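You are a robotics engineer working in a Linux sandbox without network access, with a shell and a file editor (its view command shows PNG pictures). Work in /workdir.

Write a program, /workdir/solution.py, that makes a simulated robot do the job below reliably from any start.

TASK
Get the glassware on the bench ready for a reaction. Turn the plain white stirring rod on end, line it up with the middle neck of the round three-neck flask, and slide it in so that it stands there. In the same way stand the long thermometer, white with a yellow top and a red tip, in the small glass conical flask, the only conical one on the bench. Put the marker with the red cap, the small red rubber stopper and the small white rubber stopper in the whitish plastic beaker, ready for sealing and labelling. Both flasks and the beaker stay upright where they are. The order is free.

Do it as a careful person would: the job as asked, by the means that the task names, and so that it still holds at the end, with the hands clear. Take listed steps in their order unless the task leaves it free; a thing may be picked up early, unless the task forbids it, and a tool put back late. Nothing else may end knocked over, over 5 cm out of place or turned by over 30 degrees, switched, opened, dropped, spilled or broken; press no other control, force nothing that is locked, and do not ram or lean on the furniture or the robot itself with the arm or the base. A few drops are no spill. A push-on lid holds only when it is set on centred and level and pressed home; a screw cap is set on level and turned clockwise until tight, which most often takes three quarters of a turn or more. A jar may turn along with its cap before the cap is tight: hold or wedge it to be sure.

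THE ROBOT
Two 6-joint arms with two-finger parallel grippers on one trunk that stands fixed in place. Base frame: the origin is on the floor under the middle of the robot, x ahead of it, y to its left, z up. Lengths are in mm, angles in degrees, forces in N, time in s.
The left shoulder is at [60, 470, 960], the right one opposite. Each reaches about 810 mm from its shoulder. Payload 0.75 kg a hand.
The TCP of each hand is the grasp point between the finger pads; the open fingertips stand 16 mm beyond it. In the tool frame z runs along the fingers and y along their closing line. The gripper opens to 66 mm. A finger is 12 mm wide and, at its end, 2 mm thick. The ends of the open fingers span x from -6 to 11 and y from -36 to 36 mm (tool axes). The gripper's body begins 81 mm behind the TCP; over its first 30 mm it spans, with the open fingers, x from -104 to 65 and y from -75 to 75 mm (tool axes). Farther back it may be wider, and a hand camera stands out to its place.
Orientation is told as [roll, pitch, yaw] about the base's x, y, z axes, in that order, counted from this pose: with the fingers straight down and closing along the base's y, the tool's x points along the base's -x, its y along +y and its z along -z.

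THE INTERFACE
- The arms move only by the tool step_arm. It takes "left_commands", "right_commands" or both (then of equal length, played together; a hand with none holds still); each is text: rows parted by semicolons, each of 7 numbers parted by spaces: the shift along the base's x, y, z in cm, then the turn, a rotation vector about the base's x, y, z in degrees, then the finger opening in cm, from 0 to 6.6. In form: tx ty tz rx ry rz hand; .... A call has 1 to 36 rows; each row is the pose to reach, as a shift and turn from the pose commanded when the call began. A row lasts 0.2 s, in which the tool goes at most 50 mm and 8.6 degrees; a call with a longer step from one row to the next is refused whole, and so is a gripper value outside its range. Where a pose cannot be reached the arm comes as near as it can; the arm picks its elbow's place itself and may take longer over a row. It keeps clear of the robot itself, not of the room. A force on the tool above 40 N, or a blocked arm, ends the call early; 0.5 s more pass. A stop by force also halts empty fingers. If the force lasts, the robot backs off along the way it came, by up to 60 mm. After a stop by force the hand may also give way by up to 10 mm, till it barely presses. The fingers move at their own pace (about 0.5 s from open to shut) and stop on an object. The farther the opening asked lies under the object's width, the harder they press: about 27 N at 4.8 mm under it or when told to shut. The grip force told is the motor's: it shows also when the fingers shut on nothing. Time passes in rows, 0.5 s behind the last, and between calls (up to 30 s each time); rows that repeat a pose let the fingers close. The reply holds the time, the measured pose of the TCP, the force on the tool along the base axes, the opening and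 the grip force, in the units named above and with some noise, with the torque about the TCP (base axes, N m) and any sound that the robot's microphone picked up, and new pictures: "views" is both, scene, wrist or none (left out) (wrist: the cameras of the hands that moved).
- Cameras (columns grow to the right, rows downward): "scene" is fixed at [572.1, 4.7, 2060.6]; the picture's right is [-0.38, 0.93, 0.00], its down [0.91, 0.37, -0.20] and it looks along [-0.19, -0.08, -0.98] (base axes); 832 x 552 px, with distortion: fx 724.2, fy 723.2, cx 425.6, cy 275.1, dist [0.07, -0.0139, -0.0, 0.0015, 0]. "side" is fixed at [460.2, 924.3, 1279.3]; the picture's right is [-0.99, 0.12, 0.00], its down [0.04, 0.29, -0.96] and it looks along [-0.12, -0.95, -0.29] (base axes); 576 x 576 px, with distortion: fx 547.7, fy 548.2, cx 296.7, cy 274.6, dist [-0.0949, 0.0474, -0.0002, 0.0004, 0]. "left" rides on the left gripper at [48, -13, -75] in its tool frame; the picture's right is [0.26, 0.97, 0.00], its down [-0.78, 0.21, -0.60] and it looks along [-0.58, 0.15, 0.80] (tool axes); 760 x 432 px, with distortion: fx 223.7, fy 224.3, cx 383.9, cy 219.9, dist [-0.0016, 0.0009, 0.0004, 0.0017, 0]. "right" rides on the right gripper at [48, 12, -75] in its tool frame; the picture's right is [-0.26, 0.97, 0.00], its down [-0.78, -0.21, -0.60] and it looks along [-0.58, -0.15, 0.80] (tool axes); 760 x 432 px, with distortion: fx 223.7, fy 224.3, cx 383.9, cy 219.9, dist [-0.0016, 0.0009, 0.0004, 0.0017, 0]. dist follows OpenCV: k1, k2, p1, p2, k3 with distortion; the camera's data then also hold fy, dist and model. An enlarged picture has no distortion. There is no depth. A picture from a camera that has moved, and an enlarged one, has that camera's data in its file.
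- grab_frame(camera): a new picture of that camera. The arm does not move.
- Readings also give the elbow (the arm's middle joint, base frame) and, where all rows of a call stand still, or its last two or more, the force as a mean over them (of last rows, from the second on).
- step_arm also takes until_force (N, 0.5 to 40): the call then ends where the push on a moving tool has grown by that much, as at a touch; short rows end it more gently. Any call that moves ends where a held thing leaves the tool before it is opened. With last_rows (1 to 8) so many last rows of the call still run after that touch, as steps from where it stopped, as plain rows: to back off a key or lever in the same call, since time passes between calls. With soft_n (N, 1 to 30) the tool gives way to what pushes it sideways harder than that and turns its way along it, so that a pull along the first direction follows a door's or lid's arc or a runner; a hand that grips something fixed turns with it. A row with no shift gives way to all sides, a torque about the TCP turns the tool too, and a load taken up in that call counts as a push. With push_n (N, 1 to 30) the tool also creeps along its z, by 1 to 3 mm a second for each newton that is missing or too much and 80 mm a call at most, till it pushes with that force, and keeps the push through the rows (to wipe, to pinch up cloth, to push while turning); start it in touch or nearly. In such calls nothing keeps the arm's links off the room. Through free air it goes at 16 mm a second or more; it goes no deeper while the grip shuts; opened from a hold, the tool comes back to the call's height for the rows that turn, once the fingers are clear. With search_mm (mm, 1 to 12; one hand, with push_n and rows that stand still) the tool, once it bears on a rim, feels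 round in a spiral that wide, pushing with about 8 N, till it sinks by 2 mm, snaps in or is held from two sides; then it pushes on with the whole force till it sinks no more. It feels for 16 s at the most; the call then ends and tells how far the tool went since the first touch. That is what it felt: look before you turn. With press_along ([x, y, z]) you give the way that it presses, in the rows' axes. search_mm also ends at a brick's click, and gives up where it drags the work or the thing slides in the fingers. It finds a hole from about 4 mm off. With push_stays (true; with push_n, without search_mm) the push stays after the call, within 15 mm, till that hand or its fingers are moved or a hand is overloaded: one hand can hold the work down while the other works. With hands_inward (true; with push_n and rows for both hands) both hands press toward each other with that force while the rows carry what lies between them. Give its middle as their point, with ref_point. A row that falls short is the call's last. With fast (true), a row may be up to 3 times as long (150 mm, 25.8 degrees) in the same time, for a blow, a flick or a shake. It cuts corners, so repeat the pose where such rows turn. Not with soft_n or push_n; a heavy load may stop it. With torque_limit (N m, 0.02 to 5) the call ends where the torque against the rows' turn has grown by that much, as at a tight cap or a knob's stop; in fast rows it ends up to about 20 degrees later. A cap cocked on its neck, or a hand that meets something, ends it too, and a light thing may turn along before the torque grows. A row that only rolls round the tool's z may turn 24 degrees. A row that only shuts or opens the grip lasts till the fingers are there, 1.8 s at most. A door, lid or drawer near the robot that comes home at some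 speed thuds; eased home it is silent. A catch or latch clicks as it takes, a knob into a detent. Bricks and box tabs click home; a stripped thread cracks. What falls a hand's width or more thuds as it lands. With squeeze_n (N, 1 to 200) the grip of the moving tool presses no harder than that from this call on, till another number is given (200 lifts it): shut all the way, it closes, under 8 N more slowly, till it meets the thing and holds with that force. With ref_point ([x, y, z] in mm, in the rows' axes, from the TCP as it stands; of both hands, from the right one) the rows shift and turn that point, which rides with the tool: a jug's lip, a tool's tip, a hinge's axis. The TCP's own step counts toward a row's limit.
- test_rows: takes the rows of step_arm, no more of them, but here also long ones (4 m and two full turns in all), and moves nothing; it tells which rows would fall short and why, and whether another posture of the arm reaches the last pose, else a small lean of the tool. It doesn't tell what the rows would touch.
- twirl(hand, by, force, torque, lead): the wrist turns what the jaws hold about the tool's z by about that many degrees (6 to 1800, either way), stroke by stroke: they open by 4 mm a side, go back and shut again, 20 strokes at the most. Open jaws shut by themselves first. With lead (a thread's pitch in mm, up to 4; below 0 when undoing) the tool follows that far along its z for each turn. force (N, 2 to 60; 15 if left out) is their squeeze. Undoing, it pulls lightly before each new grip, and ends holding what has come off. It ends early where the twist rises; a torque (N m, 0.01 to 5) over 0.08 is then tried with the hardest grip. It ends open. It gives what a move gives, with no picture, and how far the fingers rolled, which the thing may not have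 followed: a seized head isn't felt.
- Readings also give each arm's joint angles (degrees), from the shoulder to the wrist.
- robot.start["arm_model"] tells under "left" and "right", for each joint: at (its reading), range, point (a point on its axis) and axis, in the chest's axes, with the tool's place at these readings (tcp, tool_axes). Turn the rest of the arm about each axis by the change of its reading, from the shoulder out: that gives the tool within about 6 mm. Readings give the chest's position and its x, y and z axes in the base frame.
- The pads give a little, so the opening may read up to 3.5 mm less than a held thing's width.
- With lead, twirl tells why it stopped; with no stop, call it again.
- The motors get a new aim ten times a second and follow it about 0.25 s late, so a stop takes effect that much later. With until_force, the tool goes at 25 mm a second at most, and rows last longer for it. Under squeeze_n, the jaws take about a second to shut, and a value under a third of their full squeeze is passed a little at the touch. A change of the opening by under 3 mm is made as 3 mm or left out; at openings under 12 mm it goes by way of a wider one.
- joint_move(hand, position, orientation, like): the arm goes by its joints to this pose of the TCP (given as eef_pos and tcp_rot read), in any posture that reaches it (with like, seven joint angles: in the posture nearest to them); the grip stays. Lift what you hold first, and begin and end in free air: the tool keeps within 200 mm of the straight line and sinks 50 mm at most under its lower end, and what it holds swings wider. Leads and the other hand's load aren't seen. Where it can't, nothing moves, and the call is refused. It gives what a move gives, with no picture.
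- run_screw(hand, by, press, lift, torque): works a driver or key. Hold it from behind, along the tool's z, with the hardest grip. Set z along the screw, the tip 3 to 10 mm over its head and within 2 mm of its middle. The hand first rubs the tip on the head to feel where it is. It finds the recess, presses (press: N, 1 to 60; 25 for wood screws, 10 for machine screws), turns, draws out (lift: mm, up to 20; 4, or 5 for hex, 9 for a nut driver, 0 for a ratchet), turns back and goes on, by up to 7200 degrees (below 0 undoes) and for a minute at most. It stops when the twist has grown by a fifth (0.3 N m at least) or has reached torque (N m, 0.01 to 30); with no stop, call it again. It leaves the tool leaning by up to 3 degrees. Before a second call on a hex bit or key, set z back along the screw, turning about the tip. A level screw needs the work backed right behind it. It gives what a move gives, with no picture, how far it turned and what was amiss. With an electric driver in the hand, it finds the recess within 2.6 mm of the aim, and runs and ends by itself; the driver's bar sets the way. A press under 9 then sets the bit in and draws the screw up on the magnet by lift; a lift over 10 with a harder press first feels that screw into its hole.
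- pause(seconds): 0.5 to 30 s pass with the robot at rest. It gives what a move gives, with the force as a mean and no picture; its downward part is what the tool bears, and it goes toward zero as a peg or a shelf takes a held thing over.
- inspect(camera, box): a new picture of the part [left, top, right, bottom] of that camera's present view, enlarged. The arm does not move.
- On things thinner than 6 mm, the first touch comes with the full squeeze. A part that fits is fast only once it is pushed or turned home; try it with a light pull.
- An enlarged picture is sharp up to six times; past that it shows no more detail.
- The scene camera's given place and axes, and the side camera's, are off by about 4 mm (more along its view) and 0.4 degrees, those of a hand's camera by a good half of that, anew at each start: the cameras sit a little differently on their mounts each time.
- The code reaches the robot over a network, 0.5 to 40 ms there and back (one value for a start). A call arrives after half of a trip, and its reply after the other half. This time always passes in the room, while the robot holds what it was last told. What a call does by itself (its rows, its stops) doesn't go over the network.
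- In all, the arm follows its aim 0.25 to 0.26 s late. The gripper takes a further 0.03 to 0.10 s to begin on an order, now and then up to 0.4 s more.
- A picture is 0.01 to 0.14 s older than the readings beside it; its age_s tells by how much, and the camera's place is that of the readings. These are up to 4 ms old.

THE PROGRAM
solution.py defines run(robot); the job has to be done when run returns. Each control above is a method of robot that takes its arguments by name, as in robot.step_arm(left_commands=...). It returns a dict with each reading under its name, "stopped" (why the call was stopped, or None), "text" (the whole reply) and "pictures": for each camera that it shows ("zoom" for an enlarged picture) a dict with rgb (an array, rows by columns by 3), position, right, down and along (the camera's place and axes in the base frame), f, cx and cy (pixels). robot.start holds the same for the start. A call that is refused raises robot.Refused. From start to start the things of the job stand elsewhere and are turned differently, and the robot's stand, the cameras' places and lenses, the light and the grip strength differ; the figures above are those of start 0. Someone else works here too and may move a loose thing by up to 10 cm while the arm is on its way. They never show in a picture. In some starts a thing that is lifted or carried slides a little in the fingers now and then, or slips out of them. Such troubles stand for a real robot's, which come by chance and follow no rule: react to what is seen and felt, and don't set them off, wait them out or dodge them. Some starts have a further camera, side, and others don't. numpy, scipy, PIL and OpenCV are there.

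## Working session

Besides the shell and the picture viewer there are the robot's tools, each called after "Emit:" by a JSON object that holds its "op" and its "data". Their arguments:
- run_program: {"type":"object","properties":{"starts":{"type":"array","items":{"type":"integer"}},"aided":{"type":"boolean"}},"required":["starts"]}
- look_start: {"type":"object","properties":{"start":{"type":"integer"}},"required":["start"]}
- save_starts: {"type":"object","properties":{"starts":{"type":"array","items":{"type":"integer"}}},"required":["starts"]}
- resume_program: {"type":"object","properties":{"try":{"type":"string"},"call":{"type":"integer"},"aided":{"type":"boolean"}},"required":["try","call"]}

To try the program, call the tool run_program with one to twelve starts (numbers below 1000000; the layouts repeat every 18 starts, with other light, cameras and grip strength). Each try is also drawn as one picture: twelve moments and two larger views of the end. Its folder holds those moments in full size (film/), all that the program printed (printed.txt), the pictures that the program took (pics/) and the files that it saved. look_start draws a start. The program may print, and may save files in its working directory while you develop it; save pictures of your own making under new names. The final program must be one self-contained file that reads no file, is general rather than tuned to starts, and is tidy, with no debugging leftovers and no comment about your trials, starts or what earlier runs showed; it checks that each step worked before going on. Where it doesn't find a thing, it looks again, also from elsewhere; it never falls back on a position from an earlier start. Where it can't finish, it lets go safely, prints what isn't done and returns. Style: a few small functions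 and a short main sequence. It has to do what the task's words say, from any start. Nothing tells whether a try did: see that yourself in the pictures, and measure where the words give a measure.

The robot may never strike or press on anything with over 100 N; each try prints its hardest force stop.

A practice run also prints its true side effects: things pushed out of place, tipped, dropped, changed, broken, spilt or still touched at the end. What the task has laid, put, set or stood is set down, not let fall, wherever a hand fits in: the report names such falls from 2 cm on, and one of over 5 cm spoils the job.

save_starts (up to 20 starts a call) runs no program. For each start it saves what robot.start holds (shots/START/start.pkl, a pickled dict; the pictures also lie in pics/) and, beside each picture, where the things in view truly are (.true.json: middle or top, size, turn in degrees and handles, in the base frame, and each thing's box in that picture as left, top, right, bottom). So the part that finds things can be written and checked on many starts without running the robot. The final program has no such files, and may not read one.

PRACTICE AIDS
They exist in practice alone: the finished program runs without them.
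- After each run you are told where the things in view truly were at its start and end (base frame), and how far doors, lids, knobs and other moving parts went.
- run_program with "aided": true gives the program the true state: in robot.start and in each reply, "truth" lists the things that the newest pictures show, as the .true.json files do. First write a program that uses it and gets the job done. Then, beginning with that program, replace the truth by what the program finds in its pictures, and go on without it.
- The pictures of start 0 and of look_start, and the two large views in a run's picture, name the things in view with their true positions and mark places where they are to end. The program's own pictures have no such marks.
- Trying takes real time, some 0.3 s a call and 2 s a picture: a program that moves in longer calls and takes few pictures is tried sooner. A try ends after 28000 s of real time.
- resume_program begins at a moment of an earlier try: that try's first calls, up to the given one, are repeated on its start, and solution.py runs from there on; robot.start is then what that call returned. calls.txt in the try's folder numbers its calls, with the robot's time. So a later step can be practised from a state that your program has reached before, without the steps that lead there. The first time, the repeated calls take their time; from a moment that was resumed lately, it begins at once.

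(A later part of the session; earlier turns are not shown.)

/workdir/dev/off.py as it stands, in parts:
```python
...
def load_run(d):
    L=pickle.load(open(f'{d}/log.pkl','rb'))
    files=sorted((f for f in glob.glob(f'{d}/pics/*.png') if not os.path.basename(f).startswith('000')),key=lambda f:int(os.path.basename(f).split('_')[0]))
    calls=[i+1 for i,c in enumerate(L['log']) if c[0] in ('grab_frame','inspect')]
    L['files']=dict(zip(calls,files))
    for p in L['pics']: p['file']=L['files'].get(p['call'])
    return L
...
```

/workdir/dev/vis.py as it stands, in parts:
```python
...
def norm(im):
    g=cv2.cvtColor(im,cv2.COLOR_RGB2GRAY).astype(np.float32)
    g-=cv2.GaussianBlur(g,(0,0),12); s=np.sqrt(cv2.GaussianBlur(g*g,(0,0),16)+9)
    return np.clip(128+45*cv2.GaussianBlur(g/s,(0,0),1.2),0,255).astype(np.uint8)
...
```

View /workdir/v/a.png

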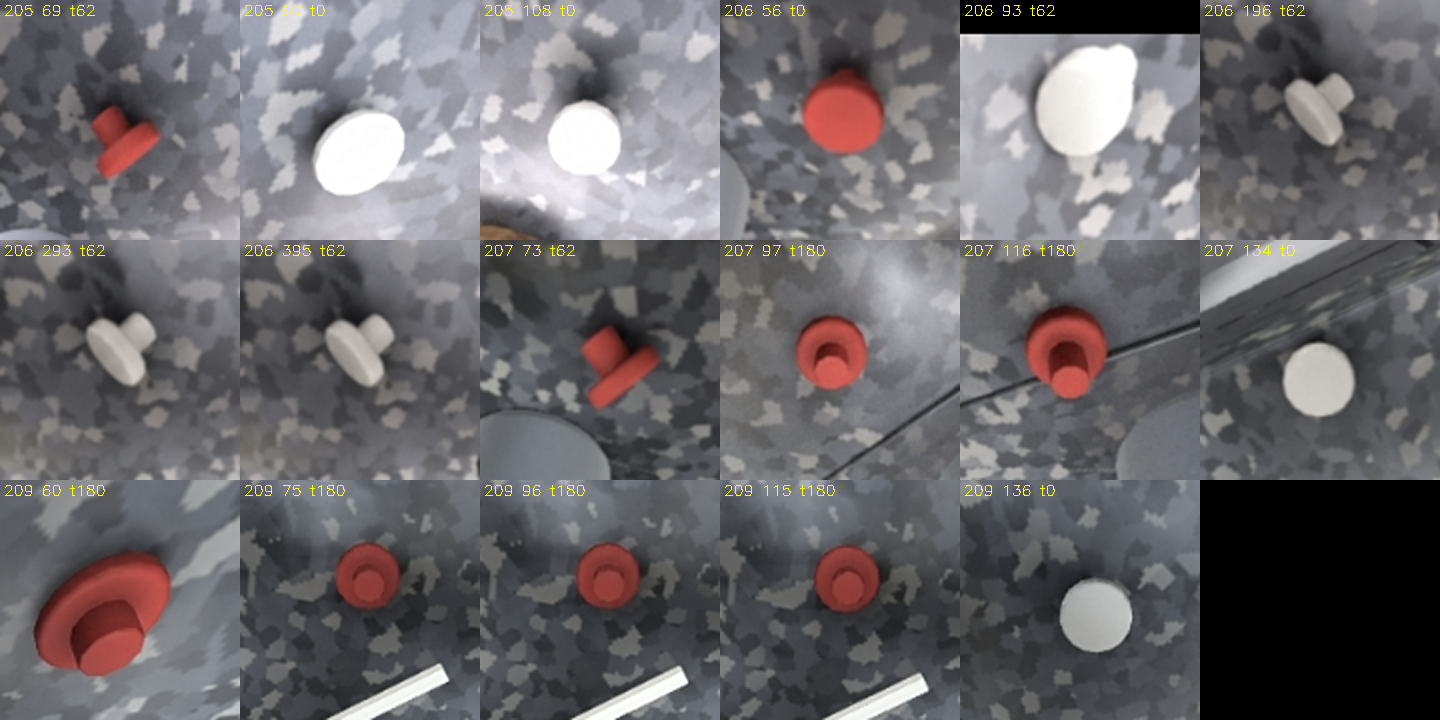

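```bash
cd /workdir && cat > t25.py <<'E'
from dev.off import *
for d in sorted(glob.glob(f'runs/{sys.argv[1]}_*')):
    L=load_run(d); last={}; out=[]
    for i,(n,k,r) in enumerate([('start',{},L['start'])]+L['log']):
        for t in r.get('truth',[]) or []:
            key=np.array(t['centre']); nm=t['name']
            if nm in last and np.abs(key-last[nm]).max()>4 and key[2]<last[nm][2]+4 and abs(key[2]-first[nm][2])<3:
                out.append(f"{nm[:12]}@{i} {(key-last[nm])[:2].round()} t{t['tilt']}")
            if nm not in last:
                if not last: first={}
                first[nm]=key
            last[nm]=key
    print(d[-3:],out)
E
python3 t25.py 007; for k in held standing there; do echo == $k; grep -h "\] $k" runs/007_*/trace.txt | awk '{print $3,$4,$5}' | sed 's/\[.*//' | sort | awk '{a[$1]=a[$1]" "$NF} END{for(k in a)print k,a[k]}'; done
```

```text
200 ['test tube@12 [  0. -30.] t92', 'test tube@13 [ 0. 30.] t92', 'test tube@13 [  0. -30.] t92', 'test tube@14 [ 0. 30.] t92', 'test tube@14 [  0. -30.] t92', 'test tube@15 [ 0. 30.] t92', 'test tube@15 [  0. -30.] t92', 'test tube@16 [ 0. 30.] t92', 'test tube@16 [  0. -30.] t92', 'test tube@16 [  4. -31.] t92', 'test tube@16 [  0. -60.] t92', 'test tube@17 [ -4. 121.] t92', 'test tube@17 [  0. -30.] t92', 'test tube@17 [  4. -31.] t92', 'test tube@17 [  0. -60.] t92', 'test tube@18 [ -4. 121.] t92', 'test tube@18 [  0. -30.] t92', 'test tube@18 [  4. -31.] t92', 'test tube@18 [  0. -60.] t92', 'test tube@19 [ -4. 121.] t92', 'test tube@19 [  0. -30.] t92', 'test tube@19 [  4. -31.] t92', 'test tube@19 [  0. -60.] t92', 'test tube@20 [-4. 91.] t92', 'test tube@20 [ 0. 30.] t92', 'test tube@20 [  4. -61.] t92', 'test tube@20 [  0. -60.] t92', 'test tube@20 [32. 91.] t92', 'test tube@21 [-36.   0.]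 t92', 'test tube@21 [  4. -31.] t92', 'test tube@21 [-4. 61.] t92', 'test tube@21 [   4. -121.] t92', 'test tube@21 [32. 91.] t92', 'test tube@22 [-36.   0.] t92', 'test tube@22 [  4. -31.] t92', 'test tube@22 [-4. 61.] t92', 'test tube@22 [   4. -121.] t92', 'test tube@22 [32. 91.] t92', 'test tube@23 [-36.  30.] t92', 'test tube@23 [  0. -30.] t92', 'test tube@24 [ 0. 30.] t92', 'test tube@24 [  0. -30.] t92', 'test tube@25 [  4. -31.] t92', 'test tube@25 [-4. 31.] t92', 'test tube@25 [  4. -91.] t92', 'test tube@25 [ -4. 121.] t92', 'test tube@25 [ 36. -91.] t92', 'test tube@26 [-32.  30.] t92', 'test tube@26 [-4. 31.] t92', 'test tube@26 [  4. -91.] t92', 'test tube@26 [ -4. 121.] t92', 'test tube@26 [ 36. -91.] t92', 'lab beaker@34 [-120.   20.] t0', 'test tube@34 [-32. -30.] t92', 'test tube@34 [ 30. -30.] t92', 'lab beaker@35 [-120.   20.] t0', 'test tube@35 [-30.  30.] t92', 'test tube@35 [ 30. -30.] t92', 'lab beaker@36 [-120.   20.] t0', 'test tube@36 [-30.  30.] t92', 'test tube@36 [ 30. -30.] t92', 'lab beaker@37 [-120.   20.] t0', 'test tube@37 [-30.  30.] t92', 'test tube@37 [ 30. -30.] t92', 'lab beaker@38 [-120.   20.] t0', 'test tube@38 [-30.  30.] t92', 'test tube@38 [ 30. -30.] t92', 'lab beaker@39 [-120.   20.] t0', 'test tube@39 [-30.  30.] t92', 'test tube@39 [32. 30.] t92', 'lab beaker@40 [-120.   20.] t0', 'test tube@40 [ -2. -60.] t92', 'test tube@40 [-30.  30.] t92', 'test tube@40 [32. 30.] t92', 'lab beaker@43 [-120.   20.] t0', 'test tube@43 [-32. -30.] t92', 'test tube@43 [ 30. -30.] t92', 'lab beaker@44 [-120.   20.] t0', 'test tube@44 [-30.  30.] t92', 'test tube@44 [ 30. -30.] t92', 'test tube@54 [-30.  30.] t92', 'test tube@54 [ 0. 60.] t92', 'test tube@54 [-4. 31.] t92', 'test tube@54 [ 0. 30.] t92', 'test tube@55 [   4. -121.] t92', 'test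 tube@55 [ 0. 60.] t92', 'test tube@55 [-4. 31.] t92', 'lab beaker@55 [-120.   20.] t0', 'test tube@56 [  4. -91.] t92', 'test tube@56 [ 0. 60.] t92', 'test tube@56 [-4. 31.] t92', 'test tube@57 [  4. -91.] t92', 'test tube@57 [ 0. 60.] t92', 'test tube@57 [-4. 31.] t92', 'test tube@58 [  4. -91.] t92', 'test tube@58 [ 0. 60.] t92', 'test tube@58 [-4. 31.] t92', 'test tube@59 [  4. -91.] t92', 'test tube@59 [ 0. 60.] t92', 'test tube@60 [  0. -60.] t92', 'test tube@60 [ 0. 60.] t92', 'test tube@61 [  0. -60.] t92', 'test tube@61 [ 0. 60.] t92', 'test tube@61 [-4. 31.] t92', 'test tube@62 [  4. -91.] t92', 'test tube@62 [ 0. 60.] t92', 'test tube@62 [-4. 31.] t92', 'test tube@63 [  4. -91.] t92', 'test tube@63 [ 0. 60.] t92', 'test tube@63 [-4. 31.] t92', 'test tube@64 [  4. -91.] t92', 'test tube@64 [ 0. 60.] t92', 'test tube@64 [-4. 31.] t92', 'test tube@65 [  4. -91.] t92', 'test tube@65 [ 0. 60.] t92', 'test tube@65 [-4. 31.] t92', 'test tube@66 [  4. -91.] t92', 'test tube@66 [ 0. 60.] t92', 'test tube@66 [-4. 31.] t92', 'test tube@67 [  4. -91.] t92', 'test tube@67 [ 0. 60.] t92', 'test tube@67 [-4. 31.] t92', 'test tube@68 [  4. -91.] t92', 'test tube@68 [ 0. 60.] t92', 'test tube@68 [-4. 31.] t92', 'test tube@69 [  4. -91.] t92', 'test tube@69 [ 0. 60.] t92', 'test tube@69 [-4. 31.] t92', 'test tube@85 [ 0. 30.] t92', 'test tube@85 [  0. -30.] t92', 'test tube@86 [ 0. 30.] t92', 'test tube@86 [  0. -30.] t92', 'test tube@86 [  4. -31.] t92', 'test tube@87 [-4. 61.] t92', 'test tube@87 [  0. -30.] t92', 'test tube@87 [  4. -31.] t92', 'test tube@88 [-4. 61.] t92', 'test tube@88 [  0. -30.] t92', 'test tube@89 [ 0. 30.] t92', 'test tube@89 [  0. -30.] t92', 'test tube@90 [ 0. 30.] t92', 'test tube@90 [  0. -30.] t92', 'test tube@90 [  4. -31.] t92', 'test tube@91 [-4.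 61.] t92', 'test tube@91 [  0. -30.] t92', 'test tube@91 [  4. -31.] t92', 'test tube@92 [-4. 61.] t92', 'test tube@92 [  0. -30.] t92', 'test tube@92 [  4. -31.] t92', 'test tube@93 [-4. 61.] t92', 'test tube@93 [  0. -30.] t92', 'test tube@93 [  4. -31.] t92', 'test tube@94 [-4. 61.] t92', 'test tube@94 [  0. -30.] t92', 'test tube@94 [  4. -31.] t92', 'test tube@95 [-4. 61.] t92', 'test tube@95 [  0. -30.] t92', 'test tube@95 [  4. -31.] t92', 'test tube@96 [-4. 61.] t92', 'test tube@96 [  0. -30.] t92', 'test tube@96 [  4. -31.] t92', 'test tube@97 [-4. 61.] t92', 'test tube@97 [  0. -30.] t92', 'test tube@97 [  4. -31.] t92', 'test tube@98 [-4. 61.] t92', 'test tube@98 [  0. -30.] t92', 'test tube@98 [  4. -31.] t92', 'test tube@99 [-4. 61.] t92', 'test tube@99 [  0. -30.] t92', 'test tube@99 [  4. -31.] t92', 'test tube@99 [  0. -60.] t92', 'test tube@100 [ -4. 121.] t92', 'test tube@100 [  0. -30.] t92', 'test tube@100 [  4. -31.] t92', 'test tube@100 [  0. -60.] t92', 'test tube@101 [ -4. 121.] t92', 'test tube@101 [  0. -30.] t92', 'test tube@101 [  4. -31.] t92', 'test tube@101 [  0. -60.] t92', 'test tube@102 [ -4. 121.] t92', 'test tube@102 [  0. -30.] t92', 'test tube@102 [  4. -31.] t92', 'test tube@102 [  0. -60.] t92', 'test tube@103 [ -4. 121.] t92', 'test tube@103 [  0. -30.] t92', 'test tube@103 [  4. -31.] t92', 'test tube@103 [  0. -60.] t92', 'test tube@104 [ -4. 121.] t92', 'test tube@104 [  0. -30.] t92', 'test tube@104 [  4. -31.] t92', 'test tube@104 [  0. -60.] t92', 'test tube@105 [ -4. 121.] t92', 'test tube@105 [  0. -30.] t92', 'test tube@105 [  4. -31.] t92', 'test tube@105 [  0. -60.] t92', 'test tube@106 [ -4. 121.] t92', 'test tube@106 [  0. -30.] t92', 'test tube@106 [  4. -31.] t92', 'test tube@106 [  0. -60.] t92', 'test tube@107 [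 -4. 121.] t92', 'test tube@107 [  0. -30.] t92', 'test tube@107 [  4. -31.] t92', 'test tube@107 [  0. -60.] t92', 'test tube@108 [ -4. 121.] t92', 'test tube@108 [  0. -30.] t92', 'test tube@108 [  4. -31.] t92', 'test tube@108 [  0. -60.] t92', 'test tube@109 [ -4. 121.] t92', 'test tube@109 [  0. -30.] t92', 'test tube@109 [  4. -31.] t92', 'test tube@109 [  0. -60.] t92', 'test tube@110 [ -4. 121.] t92', 'test tube@110 [  0. -30.] t92', 'test tube@110 [  4. -31.] t92', 'test tube@110 [  0. -60.] t92', 'test tube@111 [ -4. 121.] t92', 'test tube@111 [  0. -30.] t92', 'test tube@111 [  4. -31.] t92', 'test tube@111 [  0. -60.] t92', 'test tube@112 [ -4. 121.] t92', 'test tube@112 [  0. -30.] t92', 'test tube@112 [  4. -31.] t92', 'test tube@112 [  0. -60.] t92', 'test tube@113 [ -4. 121.] t92', 'test tube@113 [  0. -30.] t92', 'test tube@113 [  4. -31.] t92', 'test tube@113 [  0. -60.] t92', 'test tube@114 [ -4. 121.] t92', 'test tube@114 [  0. -30.] t92', 'test tube@114 [  4. -31.] t92', 'test tube@114 [  0. -60.] t92', 'test tube@115 [ -4. 121.] t92', 'test tube@115 [  0. -30.] t92', 'test tube@115 [  4. -31.] t92', 'test tube@115 [  0. -60.] t92', 'test tube@116 [ -4. 121.] t92', 'test tube@116 [  0. -30.] t92', 'test tube@116 [  4. -31.] t92', 'test tube@116 [  0. -60.] t92', 'test tube@117 [ -4. 121.] t92', 'test tube@117 [  0. -30.] t92', 'test tube@117 [  4. -31.] t92', 'test tube@117 [  0. -60.] t92', 'test tube@118 [ -4. 121.] t92', 'test tube@118 [  0. -30.] t92', 'test tube@118 [  4. -31.] t92', 'test tube@118 [  0. -60.] t92', 'test tube@119 [ -4. 121.] t92', 'test tube@119 [  0. -30.] t92', 'test tube@119 [  4. -31.] t92', 'test tube@119 [  0. -60.] t92', 'test tube@120 [ -4. 121.] t92', 'test tube@120 [  0. -30.] t92', 'test tube@120 [  4. -31.] t92', 'test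 tube@120 [  0. -60.] t92', 'test tube@121 [ -4. 121.] t92', 'test tube@121 [  0. -30.] t92', 'test tube@121 [  4. -31.] t92', 'test tube@121 [  0. -60.] t92', 'test tube@122 [ -4. 121.] t92', 'test tube@122 [  0. -30.] t92', 'test tube@122 [  4. -31.] t92', 'test tube@122 [  0. -60.] t92', 'test tube@123 [ -4. 121.] t92', 'test tube@123 [  0. -30.] t92', 'test tube@123 [  4. -31.] t92', 'test tube@123 [  0. -60.] t92', 'test tube@124 [ -4. 121.] t92', 'test tube@124 [  0. -30.] t92', 'test tube@124 [  4. -31.] t92', 'test tube@124 [  0. -60.] t92', 'test tube@125 [ -4. 121.] t92', 'test tube@125 [  0. -30.] t92', 'test tube@126 [ 0. 30.] t92', 'test tube@126 [  0. -30.] t92', 'test tube@126 [  4. -31.] t92', 'test tube@127 [-4. 61.] t92', 'test tube@127 [  0. -30.] t92', 'test tube@127 [  4. -31.] t92', 'test tube@128 [-4. 61.] t92', 'test tube@128 [  0. -30.] t92', 'test tube@128 [  4. -31.] t92', 'test tube@129 [-4. 61.] t92', 'test tube@129 [  0. -30.] t92', 'test tube@129 [  4. -31.] t92', 'test tube@130 [-4. 61.] t92', 'test tube@130 [  0. -30.] t92', 'test tube@130 [  4. -31.] t92', 'test tube@131 [-4. 61.] t92', 'test tube@131 [  0. -30.] t92', 'test tube@131 [  4. -31.] t92', 'test tube@132 [-4. 61.] t92', 'test tube@132 [  0. -30.] t92', 'test tube@132 [  4. -31.] t92', 'test tube@133 [-4. 61.] t92', 'test tube@133 [  0. -30.] t92', 'test tube@133 [  4. -31.] t92', 'test tube@134 [-4. 61.] t92', 'test tube@134 [  0. -30.] t92', 'test tube@134 [  4. -31.] t92', 'test tube@135 [-4. 61.] t92', 'test tube@135 [  0. -30.] t92', 'test tube@135 [  4. -31.] t92', 'test tube@136 [-4. 61.] t92', 'test tube@136 [  0. -30.] t92', 'test tube@136 [  4. -31.] t92', 'test tube@137 [-4. 31.] t92', 'test tube@137 [  4. -91.] t92', 'test tube@137 [ -4. 121.] t92', 'test tube@137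 [ 36. -91.] t92', 'test tube@138 [-32.  30.] t92', 'test tube@138 [-4. 31.] t92', 'test tube@138 [  4. -91.] t92', 'test tube@138 [ -4. 121.] t92', 'test tube@138 [ 36. -91.] t92', 'test tube@139 [-32.  30.] t92', 'test tube@139 [-4. 31.] t92', 'test tube@139 [  4. -91.] t92', 'test tube@139 [ -4. 121.] t92', 'test tube@139 [ 36. -91.] t92', 'test tube@140 [-32.  30.] t92', 'test tube@140 [-4. 31.] t92', 'test tube@140 [  4. -91.] t92', 'test tube@140 [ -4. 121.] t92', 'test tube@140 [ 36. -91.] t92', 'test tube@141 [-32.  30.] t92', 'test tube@141 [-4. 31.] t92', 'test tube@141 [  4. -91.] t92', 'test tube@141 [ -4. 121.] t92', 'test tube@141 [ 36. -91.] t92', 'test tube@142 [-32.  30.] t92', 'test tube@142 [-4. 31.] t92', 'test tube@142 [  4. -91.] t92', 'test tube@142 [ -4. 121.] t92', 'test tube@142 [ 36. -91.] t92', 'test tube@143 [-32.  30.] t92', 'test tube@143 [-4. 31.] t92', 'test tube@143 [  4. -91.] t92', 'test tube@143 [ -4. 121.] t92', 'test tube@143 [ 36. -91.] t92', 'test tube@144 [-32.  30.] t92', 'test tube@144 [-4. 31.] t92', 'test tube@144 [  4. -91.] t92', 'test tube@144 [ -4. 121.] t92', 'test tube@144 [ 36. -91.] t92', 'test tube@145 [-32.  30.] t92', 'test tube@145 [-4. 31.] t92', 'test tube@145 [  4. -91.] t92', 'test tube@145 [ -4. 121.] t92', 'test tube@145 [ 36. -91.] t92', 'test tube@146 [-32.  30.] t92', 'test tube@146 [-4. 31.] t92', 'test tube@146 [  4. -91.] t92', 'test tube@146 [ -4. 121.] t92', 'test tube@146 [ 36. -91.] t92', 'test tube@147 [-32.  30.] t92', 'test tube@147 [-4. 31.] t92', 'test tube@147 [  4. -91.] t92', 'test tube@147 [ -4. 121.] t92', 'test tube@147 [ 36. -91.] t92', 'test tube@148 [-32.  30.] t92', 'test tube@148 [-4. 31.] t92', 'test tube@148 [  4. -91.] t92', 'test tube@148 [ -4. 121.] t92', 'test tube@148 [ 36. -91.]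 t92', 'lab beaker@175 [-120.   20.] t0', 'test tube@175 [-32. -30.] t92', 'lab beaker@176 [-120.   20.] t0', 'lab beaker@177 [-120.   20.] t0', 'lab beaker@178 [-120.   20.] t0', 'lab beaker@179 [-120.   20.] t0', 'lab beaker@180 [-120.   20.] t0', 'lab beaker@181 [-120.   20.] t0', 'lab beaker@182 [-120.   20.] t0', 'lab beaker@183 [-120.   20.] t0', 'lab beaker@184 [-120.   20.] t0', 'lab beaker@185 [-120.   20.] t0', 'lab beaker@186 [-120.   20.] t0', 'lab beaker@187 [-120.   20.] t0', 'lab beaker@188 [-120.   20.] t0', 'lab beaker@189 [-120.   20.] t0', 'lab beaker@190 [-120.   20.] t0', 'lab beaker@191 [-120.   20.] t0', 'lab beaker@192 [-120.   20.] t0', 'lab beaker@193 [-120.   20.] t0', 'lab beaker@194 [-120.   20.] t0', 'lab beaker@195 [-120.   20.] t0', 'lab beaker@196 [-120.   20.] t0', 'lab beaker@197 [-120.   20.] t0', 'lab beaker@198 [-120.   20.] t0', 'lab beaker@199 [-120.   20.] t0', 'lab beaker@212 [-120.   20.] t0', 'test tube@212 [ 30. -30.] t92', 'test tube@212 [-30.  90.] t92', 'lab beaker@213 [-120.   20.] t0', 'test tube@213 [  0. -60.] t92', 'test tube@213 [ 30. -30.] t92', 'test tube@213 [-30.  90.] t92', 'lab beaker@214 [-120.   20.] t0', 'test tube@214 [  0. -60.] t92', 'test tube@214 [ 30. -30.] t92', 'test tube@214 [-30.  90.] t92', 'lab beaker@215 [-120.   20.] t0', 'test tube@215 [  0. -60.] t92', 'test tube@215 [ 30. -30.] t92', 'test tube@215 [-30.  90.] t92', 'lab beaker@216 [-120.   20.] t0', 'test tube@216 [  0. -60.] t92', 'test tube@216 [ 30. -30.] t92', 'test tube@216 [-30.  90.] t92', 'lab beaker@217 [-120.   20.] t0', 'test tube@217 [  0. -60.] t92', 'test tube@217 [ 30. -30.] t92', 'test tube@217 [-30.  90.] t92', 'lab beaker@218 [-120.   20.] t0', 'test tube@218 [  0. -60.] t92', 'test tube@218 [ 30. -30.] t92', 'test tube@218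 [-30.  90.] t92', 'lab beaker@219 [-120.   20.] t0', 'test tube@219 [  0. -60.] t92', 'test tube@219 [ 30. -30.] t92', 'test tube@219 [-30.  90.] t92', 'lab beaker@220 [-120.   20.] t0', 'test tube@220 [  0. -60.] t92', 'test tube@220 [ 30. -30.] t92', 'test tube@220 [-30.  90.] t92', 'lab beaker@221 [-120.   20.] t0', 'test tube@221 [  0. -60.] t92', 'test tube@221 [ 30. -30.] t92', 'test tube@221 [-30.  90.] t92', 'lab beaker@222 [-120.   20.] t0', 'test tube@222 [  0. -60.] t92', 'test tube@222 [ 30. -30.] t92', 'test tube@222 [-30.  90.] t92', 'lab beaker@223 [-120.   20.] t0', 'test tube@223 [  0. -60.] t92', 'test tube@223 [ 30. -30.] t92', 'test tube@223 [-30.  90.] t92', 'test tube@232 [  0. -60.] t92', 'test tube@232 [ 0. 60.] t92', 'test tube@232 [-4. 31.] t92', 'test tube@232 [ 0. 30.] t92', 'test tube@232 [  34. -151.] t92', 'test tube@233 [-30.  30.] t92', 'test tube@233 [ 0. 60.] t92', 'test tube@233 [-4. 31.] t92', 'test tube@234 [  4. -91.] t92', 'test tube@234 [ 0. 60.] t92', 'test tube@234 [-4. 31.] t92', 'test tube@234 [ 0. 30.] t92', 'test tube@235 [   4. -121.] t92', 'test tube@235 [ 0. 60.] t92', 'test tube@235 [-4. 31.] t92', 'test tube@235 [ 0. 30.] t92', 'test tube@236 [   4. -121.] t92', 'test tube@236 [ 0. 60.] t92', 'test tube@236 [-4. 31.] t92', 'test tube@236 [ 0. 30.] t92', 'test tube@237 [   4. -121.] t92', 'test tube@237 [ 0. 60.] t92', 'test tube@237 [-4. 31.] t92', 'lab beaker@237 [-120.   20.] t0', 'test tube@2...
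< truncated lines 1-10 >
...68 [ 30. -30.] t92', 'test tube@168 [-30.  91.] t92', 'test tube@168 [-4. 30.] t92', 'test tube@169 [  4. -91.] t92', 'test tube@169 [ 30. -30.] t92', 'test tube@169 [-30.  91.] t92', 'test tube@169 [-4. 30.] t92', 'test tube@170 [  4. -91.] t92', 'test tube@170 [ 30. -30.] t92', 'test tube@170 [-30.  91.] t92', 'test tube@170 [-4. 30.] t92', 'lab beaker@190 [-120.   20.] t0', 'test tube@200 [  4. -91.] t92', 'test tube@200 [ 30. -30.] t92', 'test tube@200 [-30.  91.] t92', 'test tube@200 [-4. 30.] t92', 'test tube@201 [  4. -91.] t92', 'test tube@201 [ 30. -30.] t92', 'test tube@201 [-30.  91.] t92', 'test tube@201 [-4. 30.] t92', 'test tube@202 [  4. -91.] t92', 'test tube@202 [ 30. -30.] t92', 'test tube@202 [-30.  91.] t92', 'test tube@202 [-4. 30.] t92', 'test tube@202 [ 36. -61.] t92', 'test tube@203 [-32. -30.] t92', 'test tube@203 [ 30. -30.] t92', 'test tube@203 [-30.  91.] t92', 'test tube@203 [-4. 30.] t92', 'test tube@203 [ 36. -61.] t92', 'test tube@204 [-32. -30.] t92', 'test tube@204 [ 30. -30.] t92', 'test tube@204 [-30.  91.] t92', 'test tube@204 [-4. 30.] t92', 'test tube@204 [ 36. -61.] t92', 'test tube@205 [-32. -30.] t92', 'test tube@205 [ 30. -30.] t92', 'test tube@205 [-30.  91.] t92', 'test tube@205 [-4. 30.] t92', 'test tube@205 [ 36. -61.] t92', 'test tube@206 [-32. -30.] t92', 'test tube@206 [ 30. -30.] t92', 'test tube@206 [-30.  91.] t92', 'test tube@206 [-4. 30.] t92', 'test tube@207 [  4. -91.] t92', 'test tube@207 [ 30. -30.] t92', 'test tube@207 [-30.  91.] t92', 'test tube@207 [-4. 30.] t92', 'test tube@208 [  4. -91.] t92', 'test tube@208 [ 30. -30.] t92', 'test tube@208 [-30.  91.] t92', 'test tube@208 [-4. 30.] t92', 'test tube@209 [  4. -91.] t92', 'test tube@209 [ 30. -30.] t92', 'test tube@209 [-30.  91.]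 t92', 'test tube@209 [-4. 30.] t92', 'test tube@210 [  4. -91.] t92', 'test tube@210 [ 30. -30.] t92', 'test tube@210 [-30.  91.] t92', 'test tube@210 [-4. 30.] t92', 'test tube@211 [  4. -91.] t92', 'test tube@211 [ 30. -30.] t92', 'test tube@211 [-30.  91.] t92', 'test tube@211 [-4. 30.] t92', 'test tube@212 [  4. -91.] t92', 'test tube@212 [ 30. -30.] t92', 'test tube@212 [-30.  91.] t92', 'test tube@212 [-4. 30.] t92', 'test tube@213 [  4. -91.] t92', 'test tube@213 [ 30. -30.] t92', 'test tube@213 [-30.  91.] t92', 'test tube@213 [-4. 30.] t92', 'test tube@214 [  4. -91.] t92', 'test tube@214 [ 30. -30.] t92', 'test tube@214 [-30.  91.] t92', 'test tube@214 [-4. 30.] t92', 'test tube@215 [  4. -91.] t92', 'test tube@215 [ 30. -30.] t92', 'test tube@215 [-30.  91.] t92', 'test tube@215 [-4. 30.] t92', 'test tube@216 [  4. -91.] t92', 'test tube@216 [ 30. -30.] t92', 'test tube@216 [-30.  91.] t92', 'test tube@216 [-4. 30.] t92', 'test tube@217 [  4. -91.] t92', 'test tube@217 [ 30. -30.] t92', 'test tube@217 [-30.  91.] t92', 'test tube@218 [  0. -61.] t92', 'test tube@218 [ 30. -30.] t92', 'test tube@218 [-30.  91.] t92', 'test tube@219 [  0. -61.] t92', 'test tube@219 [ 30. -30.] t92', 'test tube@219 [-30.  91.] t92', 'test tube@220 [  0. -61.] t92', 'test tube@220 [ 30. -30.] t92', 'test tube@220 [-30.  91.] t92', 'test tube@221 [  0. -61.] t92', 'test tube@221 [ 30. -30.] t92', 'test tube@221 [-30.  91.] t92', 'test tube@222 [  0. -61.] t92', 'test tube@222 [ 30. -30.] t92', 'test tube@222 [-30.  91.] t92', 'test tube@223 [  0. -61.] t92', 'test tube@223 [ 30. -30.] t92', 'test tube@223 [-30.  91.] t92', 'test tube@224 [  0. -61.] t92', 'test tube@224 [ 30. -30.] t92', 'test tube@224 [-30.  91.] t92', 'test tube@225 [  0. -61.] t92', 'test tube@225 [ 30. -30.] t92',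 'test tube@225 [-30.  91.] t92', 'test tube@226 [  0. -61.] t92', 'test tube@226 [ 30. -30.] t92', 'test tube@226 [-30.  91.] t92', 'test tube@227 [  0. -61.] t92', 'test tube@227 [ 30. -30.] t92', 'lab beaker@228 [-120.   20.] t0', 'test tube@228 [-30.  30.] t92', 'test tube@228 [ 30. -30.] t92', 'lab beaker@229 [-120.   20.] t0', 'test tube@229 [-30.  30.] t92', 'test tube@229 [ 30. -30.] t92', 'lab beaker@230 [-120.   20.] t0', 'test tube@230 [-30.  30.] t92', 'test tube@230 [ 30. -30.] t92', 'test tube@241 [-34. 151.] t92', 'test tube@242 [  0. -30.] t92', 'test tube@243 [ 0. 30.] t92', 'test tube@243 [  0. -30.] t92', 'test tube@244 [ 0. 30.] t92', 'test tube@244 [  0. -30.] t92', 'test tube@245 [ 0. 30.] t92', 'test tube@245 [  0. -30.] t92', 'test tube@246 [ 0. 30.] t92', 'test tube@246 [  0. -30.] t92', 'test tube@247 [ 0. 30.] t92', 'test tube@247 [  0. -30.] t92', 'test tube@248 [ 0. 30.] t92', 'test tube@248 [  0. -30.] t92', 'test tube@249 [ 0. 30.] t92', 'test tube@249 [  0. -30.] t92', 'test tube@250 [ 0. 30.] t92', 'test tube@250 [  0. -30.] t92', 'test tube@251 [ 0. 30.] t92', 'test tube@251 [  0. -30.] t92', 'test tube@252 [ 0. 30.] t92', 'test tube@252 [  0. -30.] t92', 'test tube@253 [ 0. 30.] t92', 'test tube@253 [  0. -30.] t92', 'test tube@254 [ 0. 30.] t92', 'test tube@254 [  0. -30.] t92', 'test tube@257 [ 0. 30.] t92', 'test tube@264 [  0. -30.] t92', 'test tube@264 [  4. -30.] t92', 'test tube@264 [-4. 60.] t92', 'test tube@264 [   4. -121.] t92', 'test tube@264 [32. 91.] t92', 'test tube@264 [  0. -61.] t92', 'test tube@265 [-32.  31.] t92', 'test tube@265 [-4. 30.] t92', 'test tube@265 [  4. -91.] t92', 'test tube@265 [ -4. 121.] t92', 'test tube@265 [ 36. -91.] t92', 'test tube@265 [ 0. 61.] t92', 'test tube@265 [  -2. -121.] t92', 'test tube@266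 [-30.  91.] t92', 'test tube@266 [-4. 30.] t92', 'test tube@266 [  4. -91.] t92', 'test tube@266 [ -4. 121.] t92', 'test tube@266 [ 36. -91.] t92', 'test tube@266 [ 0. 61.] t92', 'test tube@267 [-32. -30.] t92', 'test tube@267 [-4. 30.] t92', 'test tube@267 [  4. -91.] t92', 'test tube@267 [ -4. 121.] t92', 'test tube@267 [ 36. -91.] t92', 'test tube@267 [ 0. 61.] t92', 'test tube@268 [-32. -30.] t92', 'test tube@268 [-4. 30.] t92', 'test tube@268 [  4. -91.] t92', 'test tube@268 [ -4. 121.] t92', 'test tube@268 [ 36. -91.] t92', 'test tube@268 [ 0. 61.] t92', 'test tube@269 [-32. -30.] t92', 'test tube@269 [-4. 30.] t92', 'test tube@269 [  4. -91.] t92', 'test tube@269 [ -4. 121.] t92', 'test tube@269 [ 36. -91.] t92', 'test tube@269 [ 0. 61.] t92', 'test tube@270 [-32. -30.] t92', 'test tube@270 [-4. 30.] t92', 'test tube@270 [  4. -91.] t92', 'test tube@270 [ -4. 121.] t92', 'test tube@270 [ 36. -91.] t92', 'test tube@270 [ 0. 61.] t92', 'test tube@271 [-32. -30.] t92', 'test tube@271 [-4. 30.] t92', 'test tube@271 [  4. -91.] t92', 'test tube@271 [ -4. 121.] t92', 'test tube@271 [ 36. -91.] t92', 'test tube@271 [ 0. 61.] t92', 'test tube@272 [-32. -30.] t92', 'test tube@272 [-4. 30.] t92', 'test tube@272 [  4. -91.] t92', 'test tube@272 [ -4. 121.] t92', 'test tube@272 [ 36. -91.] t92', 'test tube@272 [ 0. 61.] t92', 'test tube@273 [-32. -30.] t92', 'test tube@273 [-4. 30.] t92', 'test tube@273 [  4. -91.] t92', 'test tube@273 [ -4. 121.] t92', 'test tube@273 [ 36. -91.] t92', 'test tube@273 [ 0. 61.] t92', 'test tube@274 [-32. -30.] t92', 'test tube@274 [-4. 30.] t92', 'test tube@274 [  4. -91.] t92', 'test tube@274 [ -4. 121.] t92', 'test tube@274 [ 36. -91.] t92', 'test tube@274 [ 0. 61.] t92', 'test tube@275 [-32. -30.] t92', 'test tube@275 [-4. 30.] t92', 'test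 tube@275 [  4. -91.] t92', 'test tube@275 [ -4. 121.] t92', 'test tube@275 [ 36. -91.] t92', 'test tube@275 [ 0. 61.] t92', 'test tube@276 [-32. -30.] t92', 'test tube@276 [-4. 30.] t92', 'test tube@276 [  4. -91.] t92', 'test tube@276 [ -4. 121.] t92', 'test tube@276 [ 36. -91.] t92', 'test tube@276 [ 0. 61.] t92', 'test tube@277 [-32. -30.] t92', 'test tube@277 [-4. 30.] t92', 'test tube@277 [  4. -91.] t92', 'test tube@277 [ -4. 121.] t92', 'test tube@277 [ 36. -91.] t92', 'test tube@277 [ 0. 61.] t92', 'test tube@278 [-32. -30.] t92', 'test tube@278 [-4. 30.] t92', 'test tube@278 [  4. -91.] t92', 'test tube@278 [ -4. 121.] t92', 'test tube@278 [ 36. -91.] t92', 'test tube@278 [ 0. 61.] t92', 'test tube@279 [-32. -30.] t92', 'test tube@279 [-4. 30.] t92', 'test tube@279 [  4. -91.] t92', 'test tube@279 [ -4. 121.] t92', 'test tube@279 [ 36. -91.] t92', 'test tube@279 [ 0. 61.] t92', 'test tube@280 [-32. -30.] t92', 'test tube@280 [-4. 30.] t92', 'test tube@280 [  4. -91.] t92', 'test tube@280 [ -4. 121.] t92', 'test tube@280 [ 36. -91.] t92', 'test tube@280 [ 0. 61.] t92', 'test tube@281 [-32. -30.] t92', 'test tube@281 [-4. 30.] t92', 'test tube@281 [  4. -91.] t92', 'test tube@281 [ -4. 121.] t92', 'test tube@281 [ 36. -91.] t92', 'test tube@281 [ 0. 61.] t92', 'test tube@282 [-32. -30.] t92', 'test tube@282 [-4. 30.] t92', 'test tube@282 [  4. -91.] t92', 'test tube@282 [ -4. 121.] t92', 'test tube@282 [ 36. -91.] t92', 'test tube@282 [ 0. 61.] t92', 'test tube@283 [-32. -30.] t92', 'test tube@283 [-4. 30.] t92', 'test tube@283 [  4. -91.] t92', 'test tube@283 [ -4. 121.] t92', 'test tube@283 [ 36. -91.] t92', 'test tube@283 [ 0. 61.] t92', 'test tube@284 [-32. -30.] t92', 'test tube@284 [-4. 30.] t92', 'test tube@284 [  4. -91.] t92', 'test tube@284 [ -4. 121.]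 t92', 'test tube@284 [ 36. -91.] t92', 'test tube@284 [ 0. 61.] t92', 'test tube@285 [-32. -30.] t92', 'test tube@285 [-4. 30.] t92', 'test tube@285 [  4. -91.] t92', 'test tube@285 [ -4. 121.] t92', 'test tube@285 [ 36. -91.] t92', 'test tube@285 [ 0. 61.] t92', 'test tube@286 [-32. -30.] t92', 'test tube@286 [-4. 30.] t92', 'test tube@286 [  4. -91.] t92', 'test tube@286 [ -4. 121.] t92', 'test tube@286 [ 36. -91.] t92', 'test tube@286 [ 0. 61.] t92', 'test tube@287 [-32. -30.] t92', 'test tube@287 [-4. 30.] t92', 'test tube@287 [  4. -91.] t92', 'test tube@287 [ -4. 121.] t92', 'test tube@287 [ 36. -91.] t92', 'test tube@288 [-32.  31.] t92', 'test tube@288 [-4. 30.] t92', 'test tube@288 [  4. -91.] t92', 'test tube@288 [ -4. 121.] t92', 'test tube@288 [ 36. -91.] t92', 'test tube@289 [-32.  31.] t92', 'test tube@289 [-4. 30.] t92', 'test tube@289 [  4. -91.] t92', 'test tube@289 [ -4. 121.] t92', 'test tube@289 [ 36. -91.] t92', 'test tube@290 [-36.  91.] t92', 'test tube@290 [  0. -30.] t92', 'test tube@290 [  4. -30.] t92', 'test tube@290 [  0. -61.] t92', 'test tube@290 [32. 91.] t92', 'test tube@291 [-36.  30.] t92', 'test tube@291 [  0. -30.] t92', 'test tube@291 [  4. -30.] t92', 'test tube@291 [  0. -61.] t92', 'test tube@291 [32. 91.] t92', 'test tube@292 [-32. -91.] t92', 'test tube@293 [ 0. 61.] t92', 'test tube@293 [ 30. -91.] t92', 'lab beaker@314 [-120.   20.] t0', 'lab beaker@316 [-120.   20.] t0', 'test tube@316 [-30.  30.] t92', 'test tube@316 [ 0. 61.] t92', 'test tube@316 [-4. 30.] t92', 'lab beaker@317 [-120.   20.] t0', 'test tube@317 [  4. -91.] t92', 'test tube@317 [ 0. 61.] t92', 'test tube@317 [ 30. -91.] t92', 'test tube@317 [-34. 121.] t92', 'test tube@318 [  4. -91.] t92', 'test tube@318 [ 0. 61.] t92', 'test tube@318 [ 30. -91.] t92', 'test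 tube@318 [-34. 121.] t92', 'test tube@319 [  4. -91.] t92', 'test tube@319 [ 0. 61.] t92', 'test tube@319 [ 30. -91.] t92', 'test tube@319 [-34. 121.] t92', 'test tube@320 [  4. -91.] t92', 'test tube@320 [ 0. 61.] t92', 'test tube@320 [ 30. -91.] t92', 'test tube@320 [-34. 121.] t92', 'test tube@321 [  4. -91.] t92', 'test tube@321 [ 0. 61.] t92', 'test tube@321 [ 30. -91.] t92', 'test tube@321 [-34. 121.] t92', 'test tube@322 [  4. -91.] t92', 'test tube@322 [ 0. 61.] t92', 'test tube@322 [ 30. -91.] t92', 'test tube@322 [-34. 121.] t92', 'test tube@323 [  4. -91.] t92', 'test tube@323 [ 0. 61.] t92', 'test tube@323 [ 30. -91.] t92', 'test tube@323 [-34. 121.] t92', 'test tube@324 [  4. -91.] t92', 'test tube@324 [ 0. 61.] t92', 'test tube@324 [ 30. -91.] t92', 'test tube@324 [-34. 121.] t92', 'test tube@325 [  4. -91.] t92', 'test tube@325 [ 0. 61.] t92', 'test tube@325 [ 30. -91.] t92', 'test tube@325 [-34. 121.] t92', 'test tube@326 [  4. -91.] t92', 'test tube@326 [ 0. 61.] t92', 'test tube@326 [ 30. -91.] t92', 'test tube@326 [-34. 121.] t92', 'test tube@327 [  4. -91.] t92', 'test tube@327 [ 0. 61.] t92', 'test tube@327 [ 30. -91.] t92', 'test tube@327 [-34. 121.] t92', 'test tube@328 [  4. -91.] t92', 'test tube@328 [ 0. 61.] t92', 'test tube@328 [ 30. -91.] t92', 'test tube@328 [-34. 121.] t92', 'test tube@329 [  4. -91.] t92', 'test tube@329 [ 0. 61.] t92', 'test tube@329 [ 30. -91.] t92', 'lab beaker@330 [-120.   20.] t0', 'test tube@330 [-30.  30.] t92', 'test tube@330 [ 0. 61.] t92', 'test tube@330 [ 30. -91.] t92', 'lab beaker@331 [-120.   20.] t0', 'test tube@331 [-30.  30.] t92', 'test tube@331 [ 0. 61.] t92', 'test tube@331 [ 30. -91.] t92', 'lab beaker@332 [-120.   20.] t0', 'test tube@332 [-30.  30.] t92', 'test tube@332 [ 0. 61.] t92', 'test tube@332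 [ 30. -91.] t92', 'lab beaker@333 [-120.   20.] t0', 'test tube@333 [-30.  30.] t92', 'test tube@333 [ 0. 61.] t92', 'test tube@333 [ 30. -91.] t92', 'lab beaker@334 [-120.   20.] t0', 'test tube@334 [-30.  30.] t92', 'test tube@334 [ 0. 61.] t92', 'test tube@334 [ 30. -91.] t92', 'lab beaker@335 [-120.   20.] t0', 'test tube@335 [-30.  30.] t92', 'test tube@335 [ 0. 61.] t92', 'test tube@335 [ 30. -91.] t92', 'lab beaker@336 [-120.   20.] t0', 'test tube@336 [-30.  30.] t92', 'test tube@336 [ 0. 61.] t92', 'test tube@336 [ 30. -91.] t92', 'lab beaker@337 [-120.   20.] t0', 'test tube@337 [-30.  30.] t92', 'test tube@337 [ 0. 61.] t92', 'test tube@337 [ 30. -91.] t92', 'lab beaker@338 [-120.   20.] t0', 'test tube@338 [-30.  30.] t92', 'test tube@338 [ 0. 61.] t92', 'test tube@338 [ 30. -91.] t92', 'lab beaker@339 [-120.   20.] t0', 'test tube@339 [-30.  30.] t92', 'test tube@339 [ 30. -30.] t92', 'test tube@339 [-30.  91.] t92', 'lab beaker@340 [-120.   20.] t0', 'test tube@340 [  0. -61.] t92', 'test tube@340 [ 30. -30.] t92', 'test tube@340 [-30.  91.] t92', 'lab beaker@341 [-120.   20.] t0', 'test tube@341 [  0. -61.] t92', 'test tube@341 [ 30. -30.] t92', 'test tube@341 [-30.  91.] t92', 'lab beaker@342 [-120.   20.] t0', 'test tube@342 [  0. -61.] t92', 'test tube@342 [ 0. 61.] t92', 'test tube@342 [ 30. -91.] t92', 'test tube@342 [-34. 121.] t92', 'test tube@343 [  4. -91.] t92', 'test tube@343 [ 0. 61.] t92', 'test tube@343 [ 30. -91.] t92', 'test tube@343 [-34. 121.] t92', 'lab beaker@345 [-120.   20.] t0']
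== held
thermometer  0.45 0.55 0.57 0.57 0.57 0.57 0.57 0.59 0.59 0.6 0.61 0.62 0.71 0.74 0.76 0.76 0.77 0.8 0.8 0.8 0.81
stirring  0.58 0.58 0.6 0.63 0.64 0.66 0.66 0.67 0.68 0.68 0.69 0.73 0.73 0.75 0.76 0.77 0.77 0.77 0.78 0.78 0.78 0.78 0.83 0.87 0.88 0.9
marker  0.71 0.73 0.76 0.76 0.77 0.77 0.77 0.79 0.86 0.88 0.89 0.91 0.91 0.92 0.94 0.94 0.94 0.95
== standing
thermometer  0.43 0.49 0.5 0.56 0.6 0.63 0.65 0.68 0.75 0.78
stirring  0.41 0.49 0.53 0.54 0.57 0.57 0.58 0.6 0.61 0.65
marker  0.2 0.31 0.33 0.33 0.33 0.67 0.67 0.69 0.75
== there
conical  0.74 0.85 0.9 0.9 0.93 0.94 0.95 0.97 0.98 0.99
three-neck  0.63 0.72 0.78 0.81 0.84 0.85 0.97 0.97 1.06 1.12
plastic  0.04 0.1 0.1 0.17 0.18 0.22 0.28 0.28 0.4 0.4 0.4 0.44 0.46 0.47 0.47 0.56 0.56 0.56 0.56 0.59 0.67 0.72 0.75 0.75 0.79 0.8 0.82 0.84 0.87 0.87 0.91 0.95 0.98 1.0 1.01 1.02 1.1 1.16 1.19
```

```bash
cd /workdir && cat > t26.py <<'E'
"""tip against mouth, by the truth"""
from dev.off import *
for d in sorted(glob.glob(f'runs/{sys.argv[1]}_*')):
    L=load_run(d); out={}
    for p in L['pics']:
        if p['by'][0] in ('lower','stand_in_vessel'):
            tr={t['name']:t for t in L['log'][p['call']-1][2]['truth']}
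            for st,v in (('white stirring rod','clean three-neck flask'),('lab thermometer','conical flask'),('red marker','plastic beaker')):
                if st in tr and v in tr and np.linalg.norm(np.array(tr[st]['centre'])[:2]-tr[v]['centre'][:2])<30 and any(a['opening']==0 and np.linalg.norm(a['pose'][:2,3]-tr[v]['centre'][:2])<40 for a in p['arms'].values()):
                    t=tr[st]; o=np.array(t['centre'])-tr[v]['centre']
                    out.setdefault(st[-6:],[]).append(f"({o[0]:.0f},{o[1]:.0f},z{t['centre'][2]:.0f},t{t['tilt']},v{tr[v]['tilt']})")
    for k,v in out.items():
        if k!='marker': print(d[-3:],k,' '.join(v))
E
python3 t26.py 007; grep -h -E "\] held" runs/007_start20[0-3]/trace.txt | head -40
```

```text
200 ng rod (-1,-1,z1124,t90,v0) (0,-1,z1097,t90,v0) (1,-2,z1071,t90,v0) (1,-1,z1043,t90,v0) (1,-2,z1015,t90,v0) (0,-1,z988,t90,v0)
200 ometer (-3,-4,z1167,t91,v0) (-3,-4,z1142,t91,v0) (-3,-4,z1112,t91,v0) (-4,-4,z1087,t91,v0) (-2,-4,z1060,t91,v0) (-4,-3,z1034,t91,v0)
201 ng rod (1,-2,z1126,t90,v0) (0,-3,z1099,t90,v0) (1,-2,z1072,t90,v0) (-1,-2,z1044,t90,v0) (1,-3,z1017,t90,v0) (1,-2,z990,t90,v0)
201 ometer (1,-1,z1169,t90,v0) (1,-1,z1142,t90,v0) (1,-1,z1118,t90,v0) (0,-1,z1089,t90,v0) (0,1,z1064,t90,v0) (1,-2,z1036,t90,v0)
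202 ng rod (-1,0,z1127,t90,v0) (-2,-2,z1098,t90,v0) (-1,0,z1073,t90,v0) (2,1,z1047,t90,v0) (1,1,z1017,t90,v0) (0,0,z989,t90,v0)
202 ometer (-1,-1,z1166,t90,v0) (0,-2,z1140,t90,v0) (-1,-2,z1113,t90,v0) (0,-2,z1086,t90,v0) (-1,-2,z1059,t90,v0) (-1,-2,z1034,t90,v0)
203 ng rod (1,0,z1125,t90,v0) (1,0,z1098,t90,v0) (0,0,z1071,t89,v0) (1,0,z1042,t89,v0) (2,0,z1015,t90,v0) (2,0,z988,t90,v0)
203 ometer (-3,1,z1166,t90,v0) (-3,1,z1142,t91,v0) (-2,1,z1114,t90,v0) (-3,1,z1087,t90,v0) (-2,2,z1061,t90,v0) (-3,3,z1036,t90,v0)
204 ng rod (0,-1,z1127,t90,v0) (0,0,z1099,t90,v0) (0,-1,z1071,t90,v0) (0,-1,z1046,t90,v0) (-1,-1,z1017,t90,v0) (-1,-1,z990,t90,v0)
204 ometer (-3,0,z1169,t90,v0) (-2,0,z1141,t90,v0) (-2,0,z1115,t90,v0) (-3,0,z1090,t90,v0) (-3,1,z1061,t90,v0) (-4,-1,z1035,t90,v0)
205 ng rod (1,-1,z1123,t90,v0) (1,-1,z1096,t90,v0) (1,0,z1068,t90,v0) (0,-1,z1042,t90,v0) (1,-2,z1015,t90,v0) (1,-1,z987,t90,v0)
205 ometer (-2,0,z1169,t90,v0) (-2,1,z1141,t90,v0) (-2,1,z1118,t90,v0) (-2,0,z1090,t91,v0) (-1,0,z1062,t90,v0) (-2,0,z1036,t90,v0)
206 ng rod (0,-1,z1128,t91,v0) (1,-1,z1099,t91,v0) (0,0,z1075,t90,v0) (0,0,z1043,t91,v0) (1,-1,z1020,t91,v0) (0,-2,z993,t91,v0)
206 ometer (-1,-3,z1169,t90,v0) (-1,-2,z1139,t90,v0) (-1,-2,z1113,t90,v0) (-1,-2,z1087,t90,v0) (-2,-1,z1060,t90,v0) (-2,-1,z1033,t90,v0)
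207 ng rod (0,1,z1124,t90,v0) (0,2,z1098,t90,v0) (0,2,z1069,t90,v0) (0,1,z1044,t90,v0) (0,2,z1014,t90,v0) (0,1,z987,t90,v0)
207 ometer (-1,1,z1172,t91,v0) (-1,2,z1143,t91,v0) (-1,2,z1117,t91,v0) (-1,1,z1090,t91,v0) (-1,2,z1064,t91,v0) (-1,3,z1039,t91,v0)
208 ng rod (-3,2,z1126,t90,v0) (-3,2,z1097,t90,v0) (-2,2,z1070,t90,v0) (-3,4,z1042,t90,v0) (-3,3,z1014,t90,v0) (-3,3,z987,t90,v0)
208 ometer (-2,-6,z1165,t92,v0) (-1,-6,z1137,t92,v0) (-2,-6,z1113,t92,v0) (-1,-6,z1087,t92,v0) (-2,-5,z1059,t92,v0) (-2,-6,z1033,t92,v0)
209 ng rod (0,5,z1120,t90,v0) (1,5,z1094,t90,v0) (0,5,z1065,t90,v0) (0,6,z1039,t90,v0) (0,6,z1012,t90,v0) (0,5,z987,t90,v0)
209 ometer (-2,1,z1173,t91,v0) (-2,1,z1144,t91,v0) (-2,2,z1119,t91,v0) (-2,1,z1094,t91,v0) (-1,2,z1068,t91,v0) (-1,1,z1041,t91,v0)
[862] held stirring rod 0.88 [-1.14  0.    2.58 -0.34  0.   -1.63]
[864] held stirring rod 0.64 [ 1.9  -0.   -0.33  1.62 -0.    1.07]
[920] held thermometer 0.57 [1.26 0.   1.62 1.33 0.   8.95]
[922] held thermometer 0.55 [ 1.2   0.   -0.1   1.18 -0.   -1.15]
[140] held marker 0.77 [-2.46  0.   -2.97  0.08  0.   -7.21]
[142] held marker 0.76 [ 1.02  0.   -0.56  0.15  0.    0.83]
[188] held stirring rod 0.67 [6.6 0.  0.6 6.6 0.  0.6]
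[190] held stirring rod 0.6 [-1.29 -0.    0.37 -1.29 -0.    0.37]
[232] held thermometer 0.76 [ 1.76  0.    2.23  1.79  0.   -1.96]
[234] held thermometer 0.71 [1.2  0.   0.01 1.2  0.   0.01]
[132] held marker 0.88 [-2.74  0.   -3.66 -3.35  0.   -2.59]
[134] held marker 0.92 [2.91 0.   0.94 2.91 0.   0.94]
[177] held stirring rod 0.73 [-2.09  0.    1.46 -2.09  0.    1.46]
[179] held stirring rod 0.58 [ 3.67  0.   -0.07  3.42 -0.    1.34]
[181] held stirring rod 0.58 [1.18 0.   0.2  1.18 0.   0.2 ]
[228] held thermometer 0.45 [-2.92  0.    0.65 -2.8   0.   10.07]
[230] held thermometer 0.6 [ 1.02 -0.    0.6   0.9   0.   -8.83]
[232] held thermometer 0.59 [1.2 0.  0.6 1.2 0.  0.6]
[139] held marker 0.73 [ 0.04  0.   -1.32  0.46  0.   -2.03]
[141] held marker 0.71 [-0.3  -0.    0.52 -0.3  -0.    0.52]
[183] held stirring rod 0.76 [-1.4   0.    0.83 -1.01  0.   -1.28]
[185] held stirring rod 0.78 [3.53 0.   0.68 3.53 0.   0.68]
[187] held stirring rod 0.78 [ 0.11  0.   -0.59  0.11  0.   -0.59]
[235] held thermometer 0.59 [ 0.02  0.    0.36 -0.66  0.    4.49]
[237] held thermometer 0.8 [ 0.54  0.    0.46  1.04  0.   -2.64]
```

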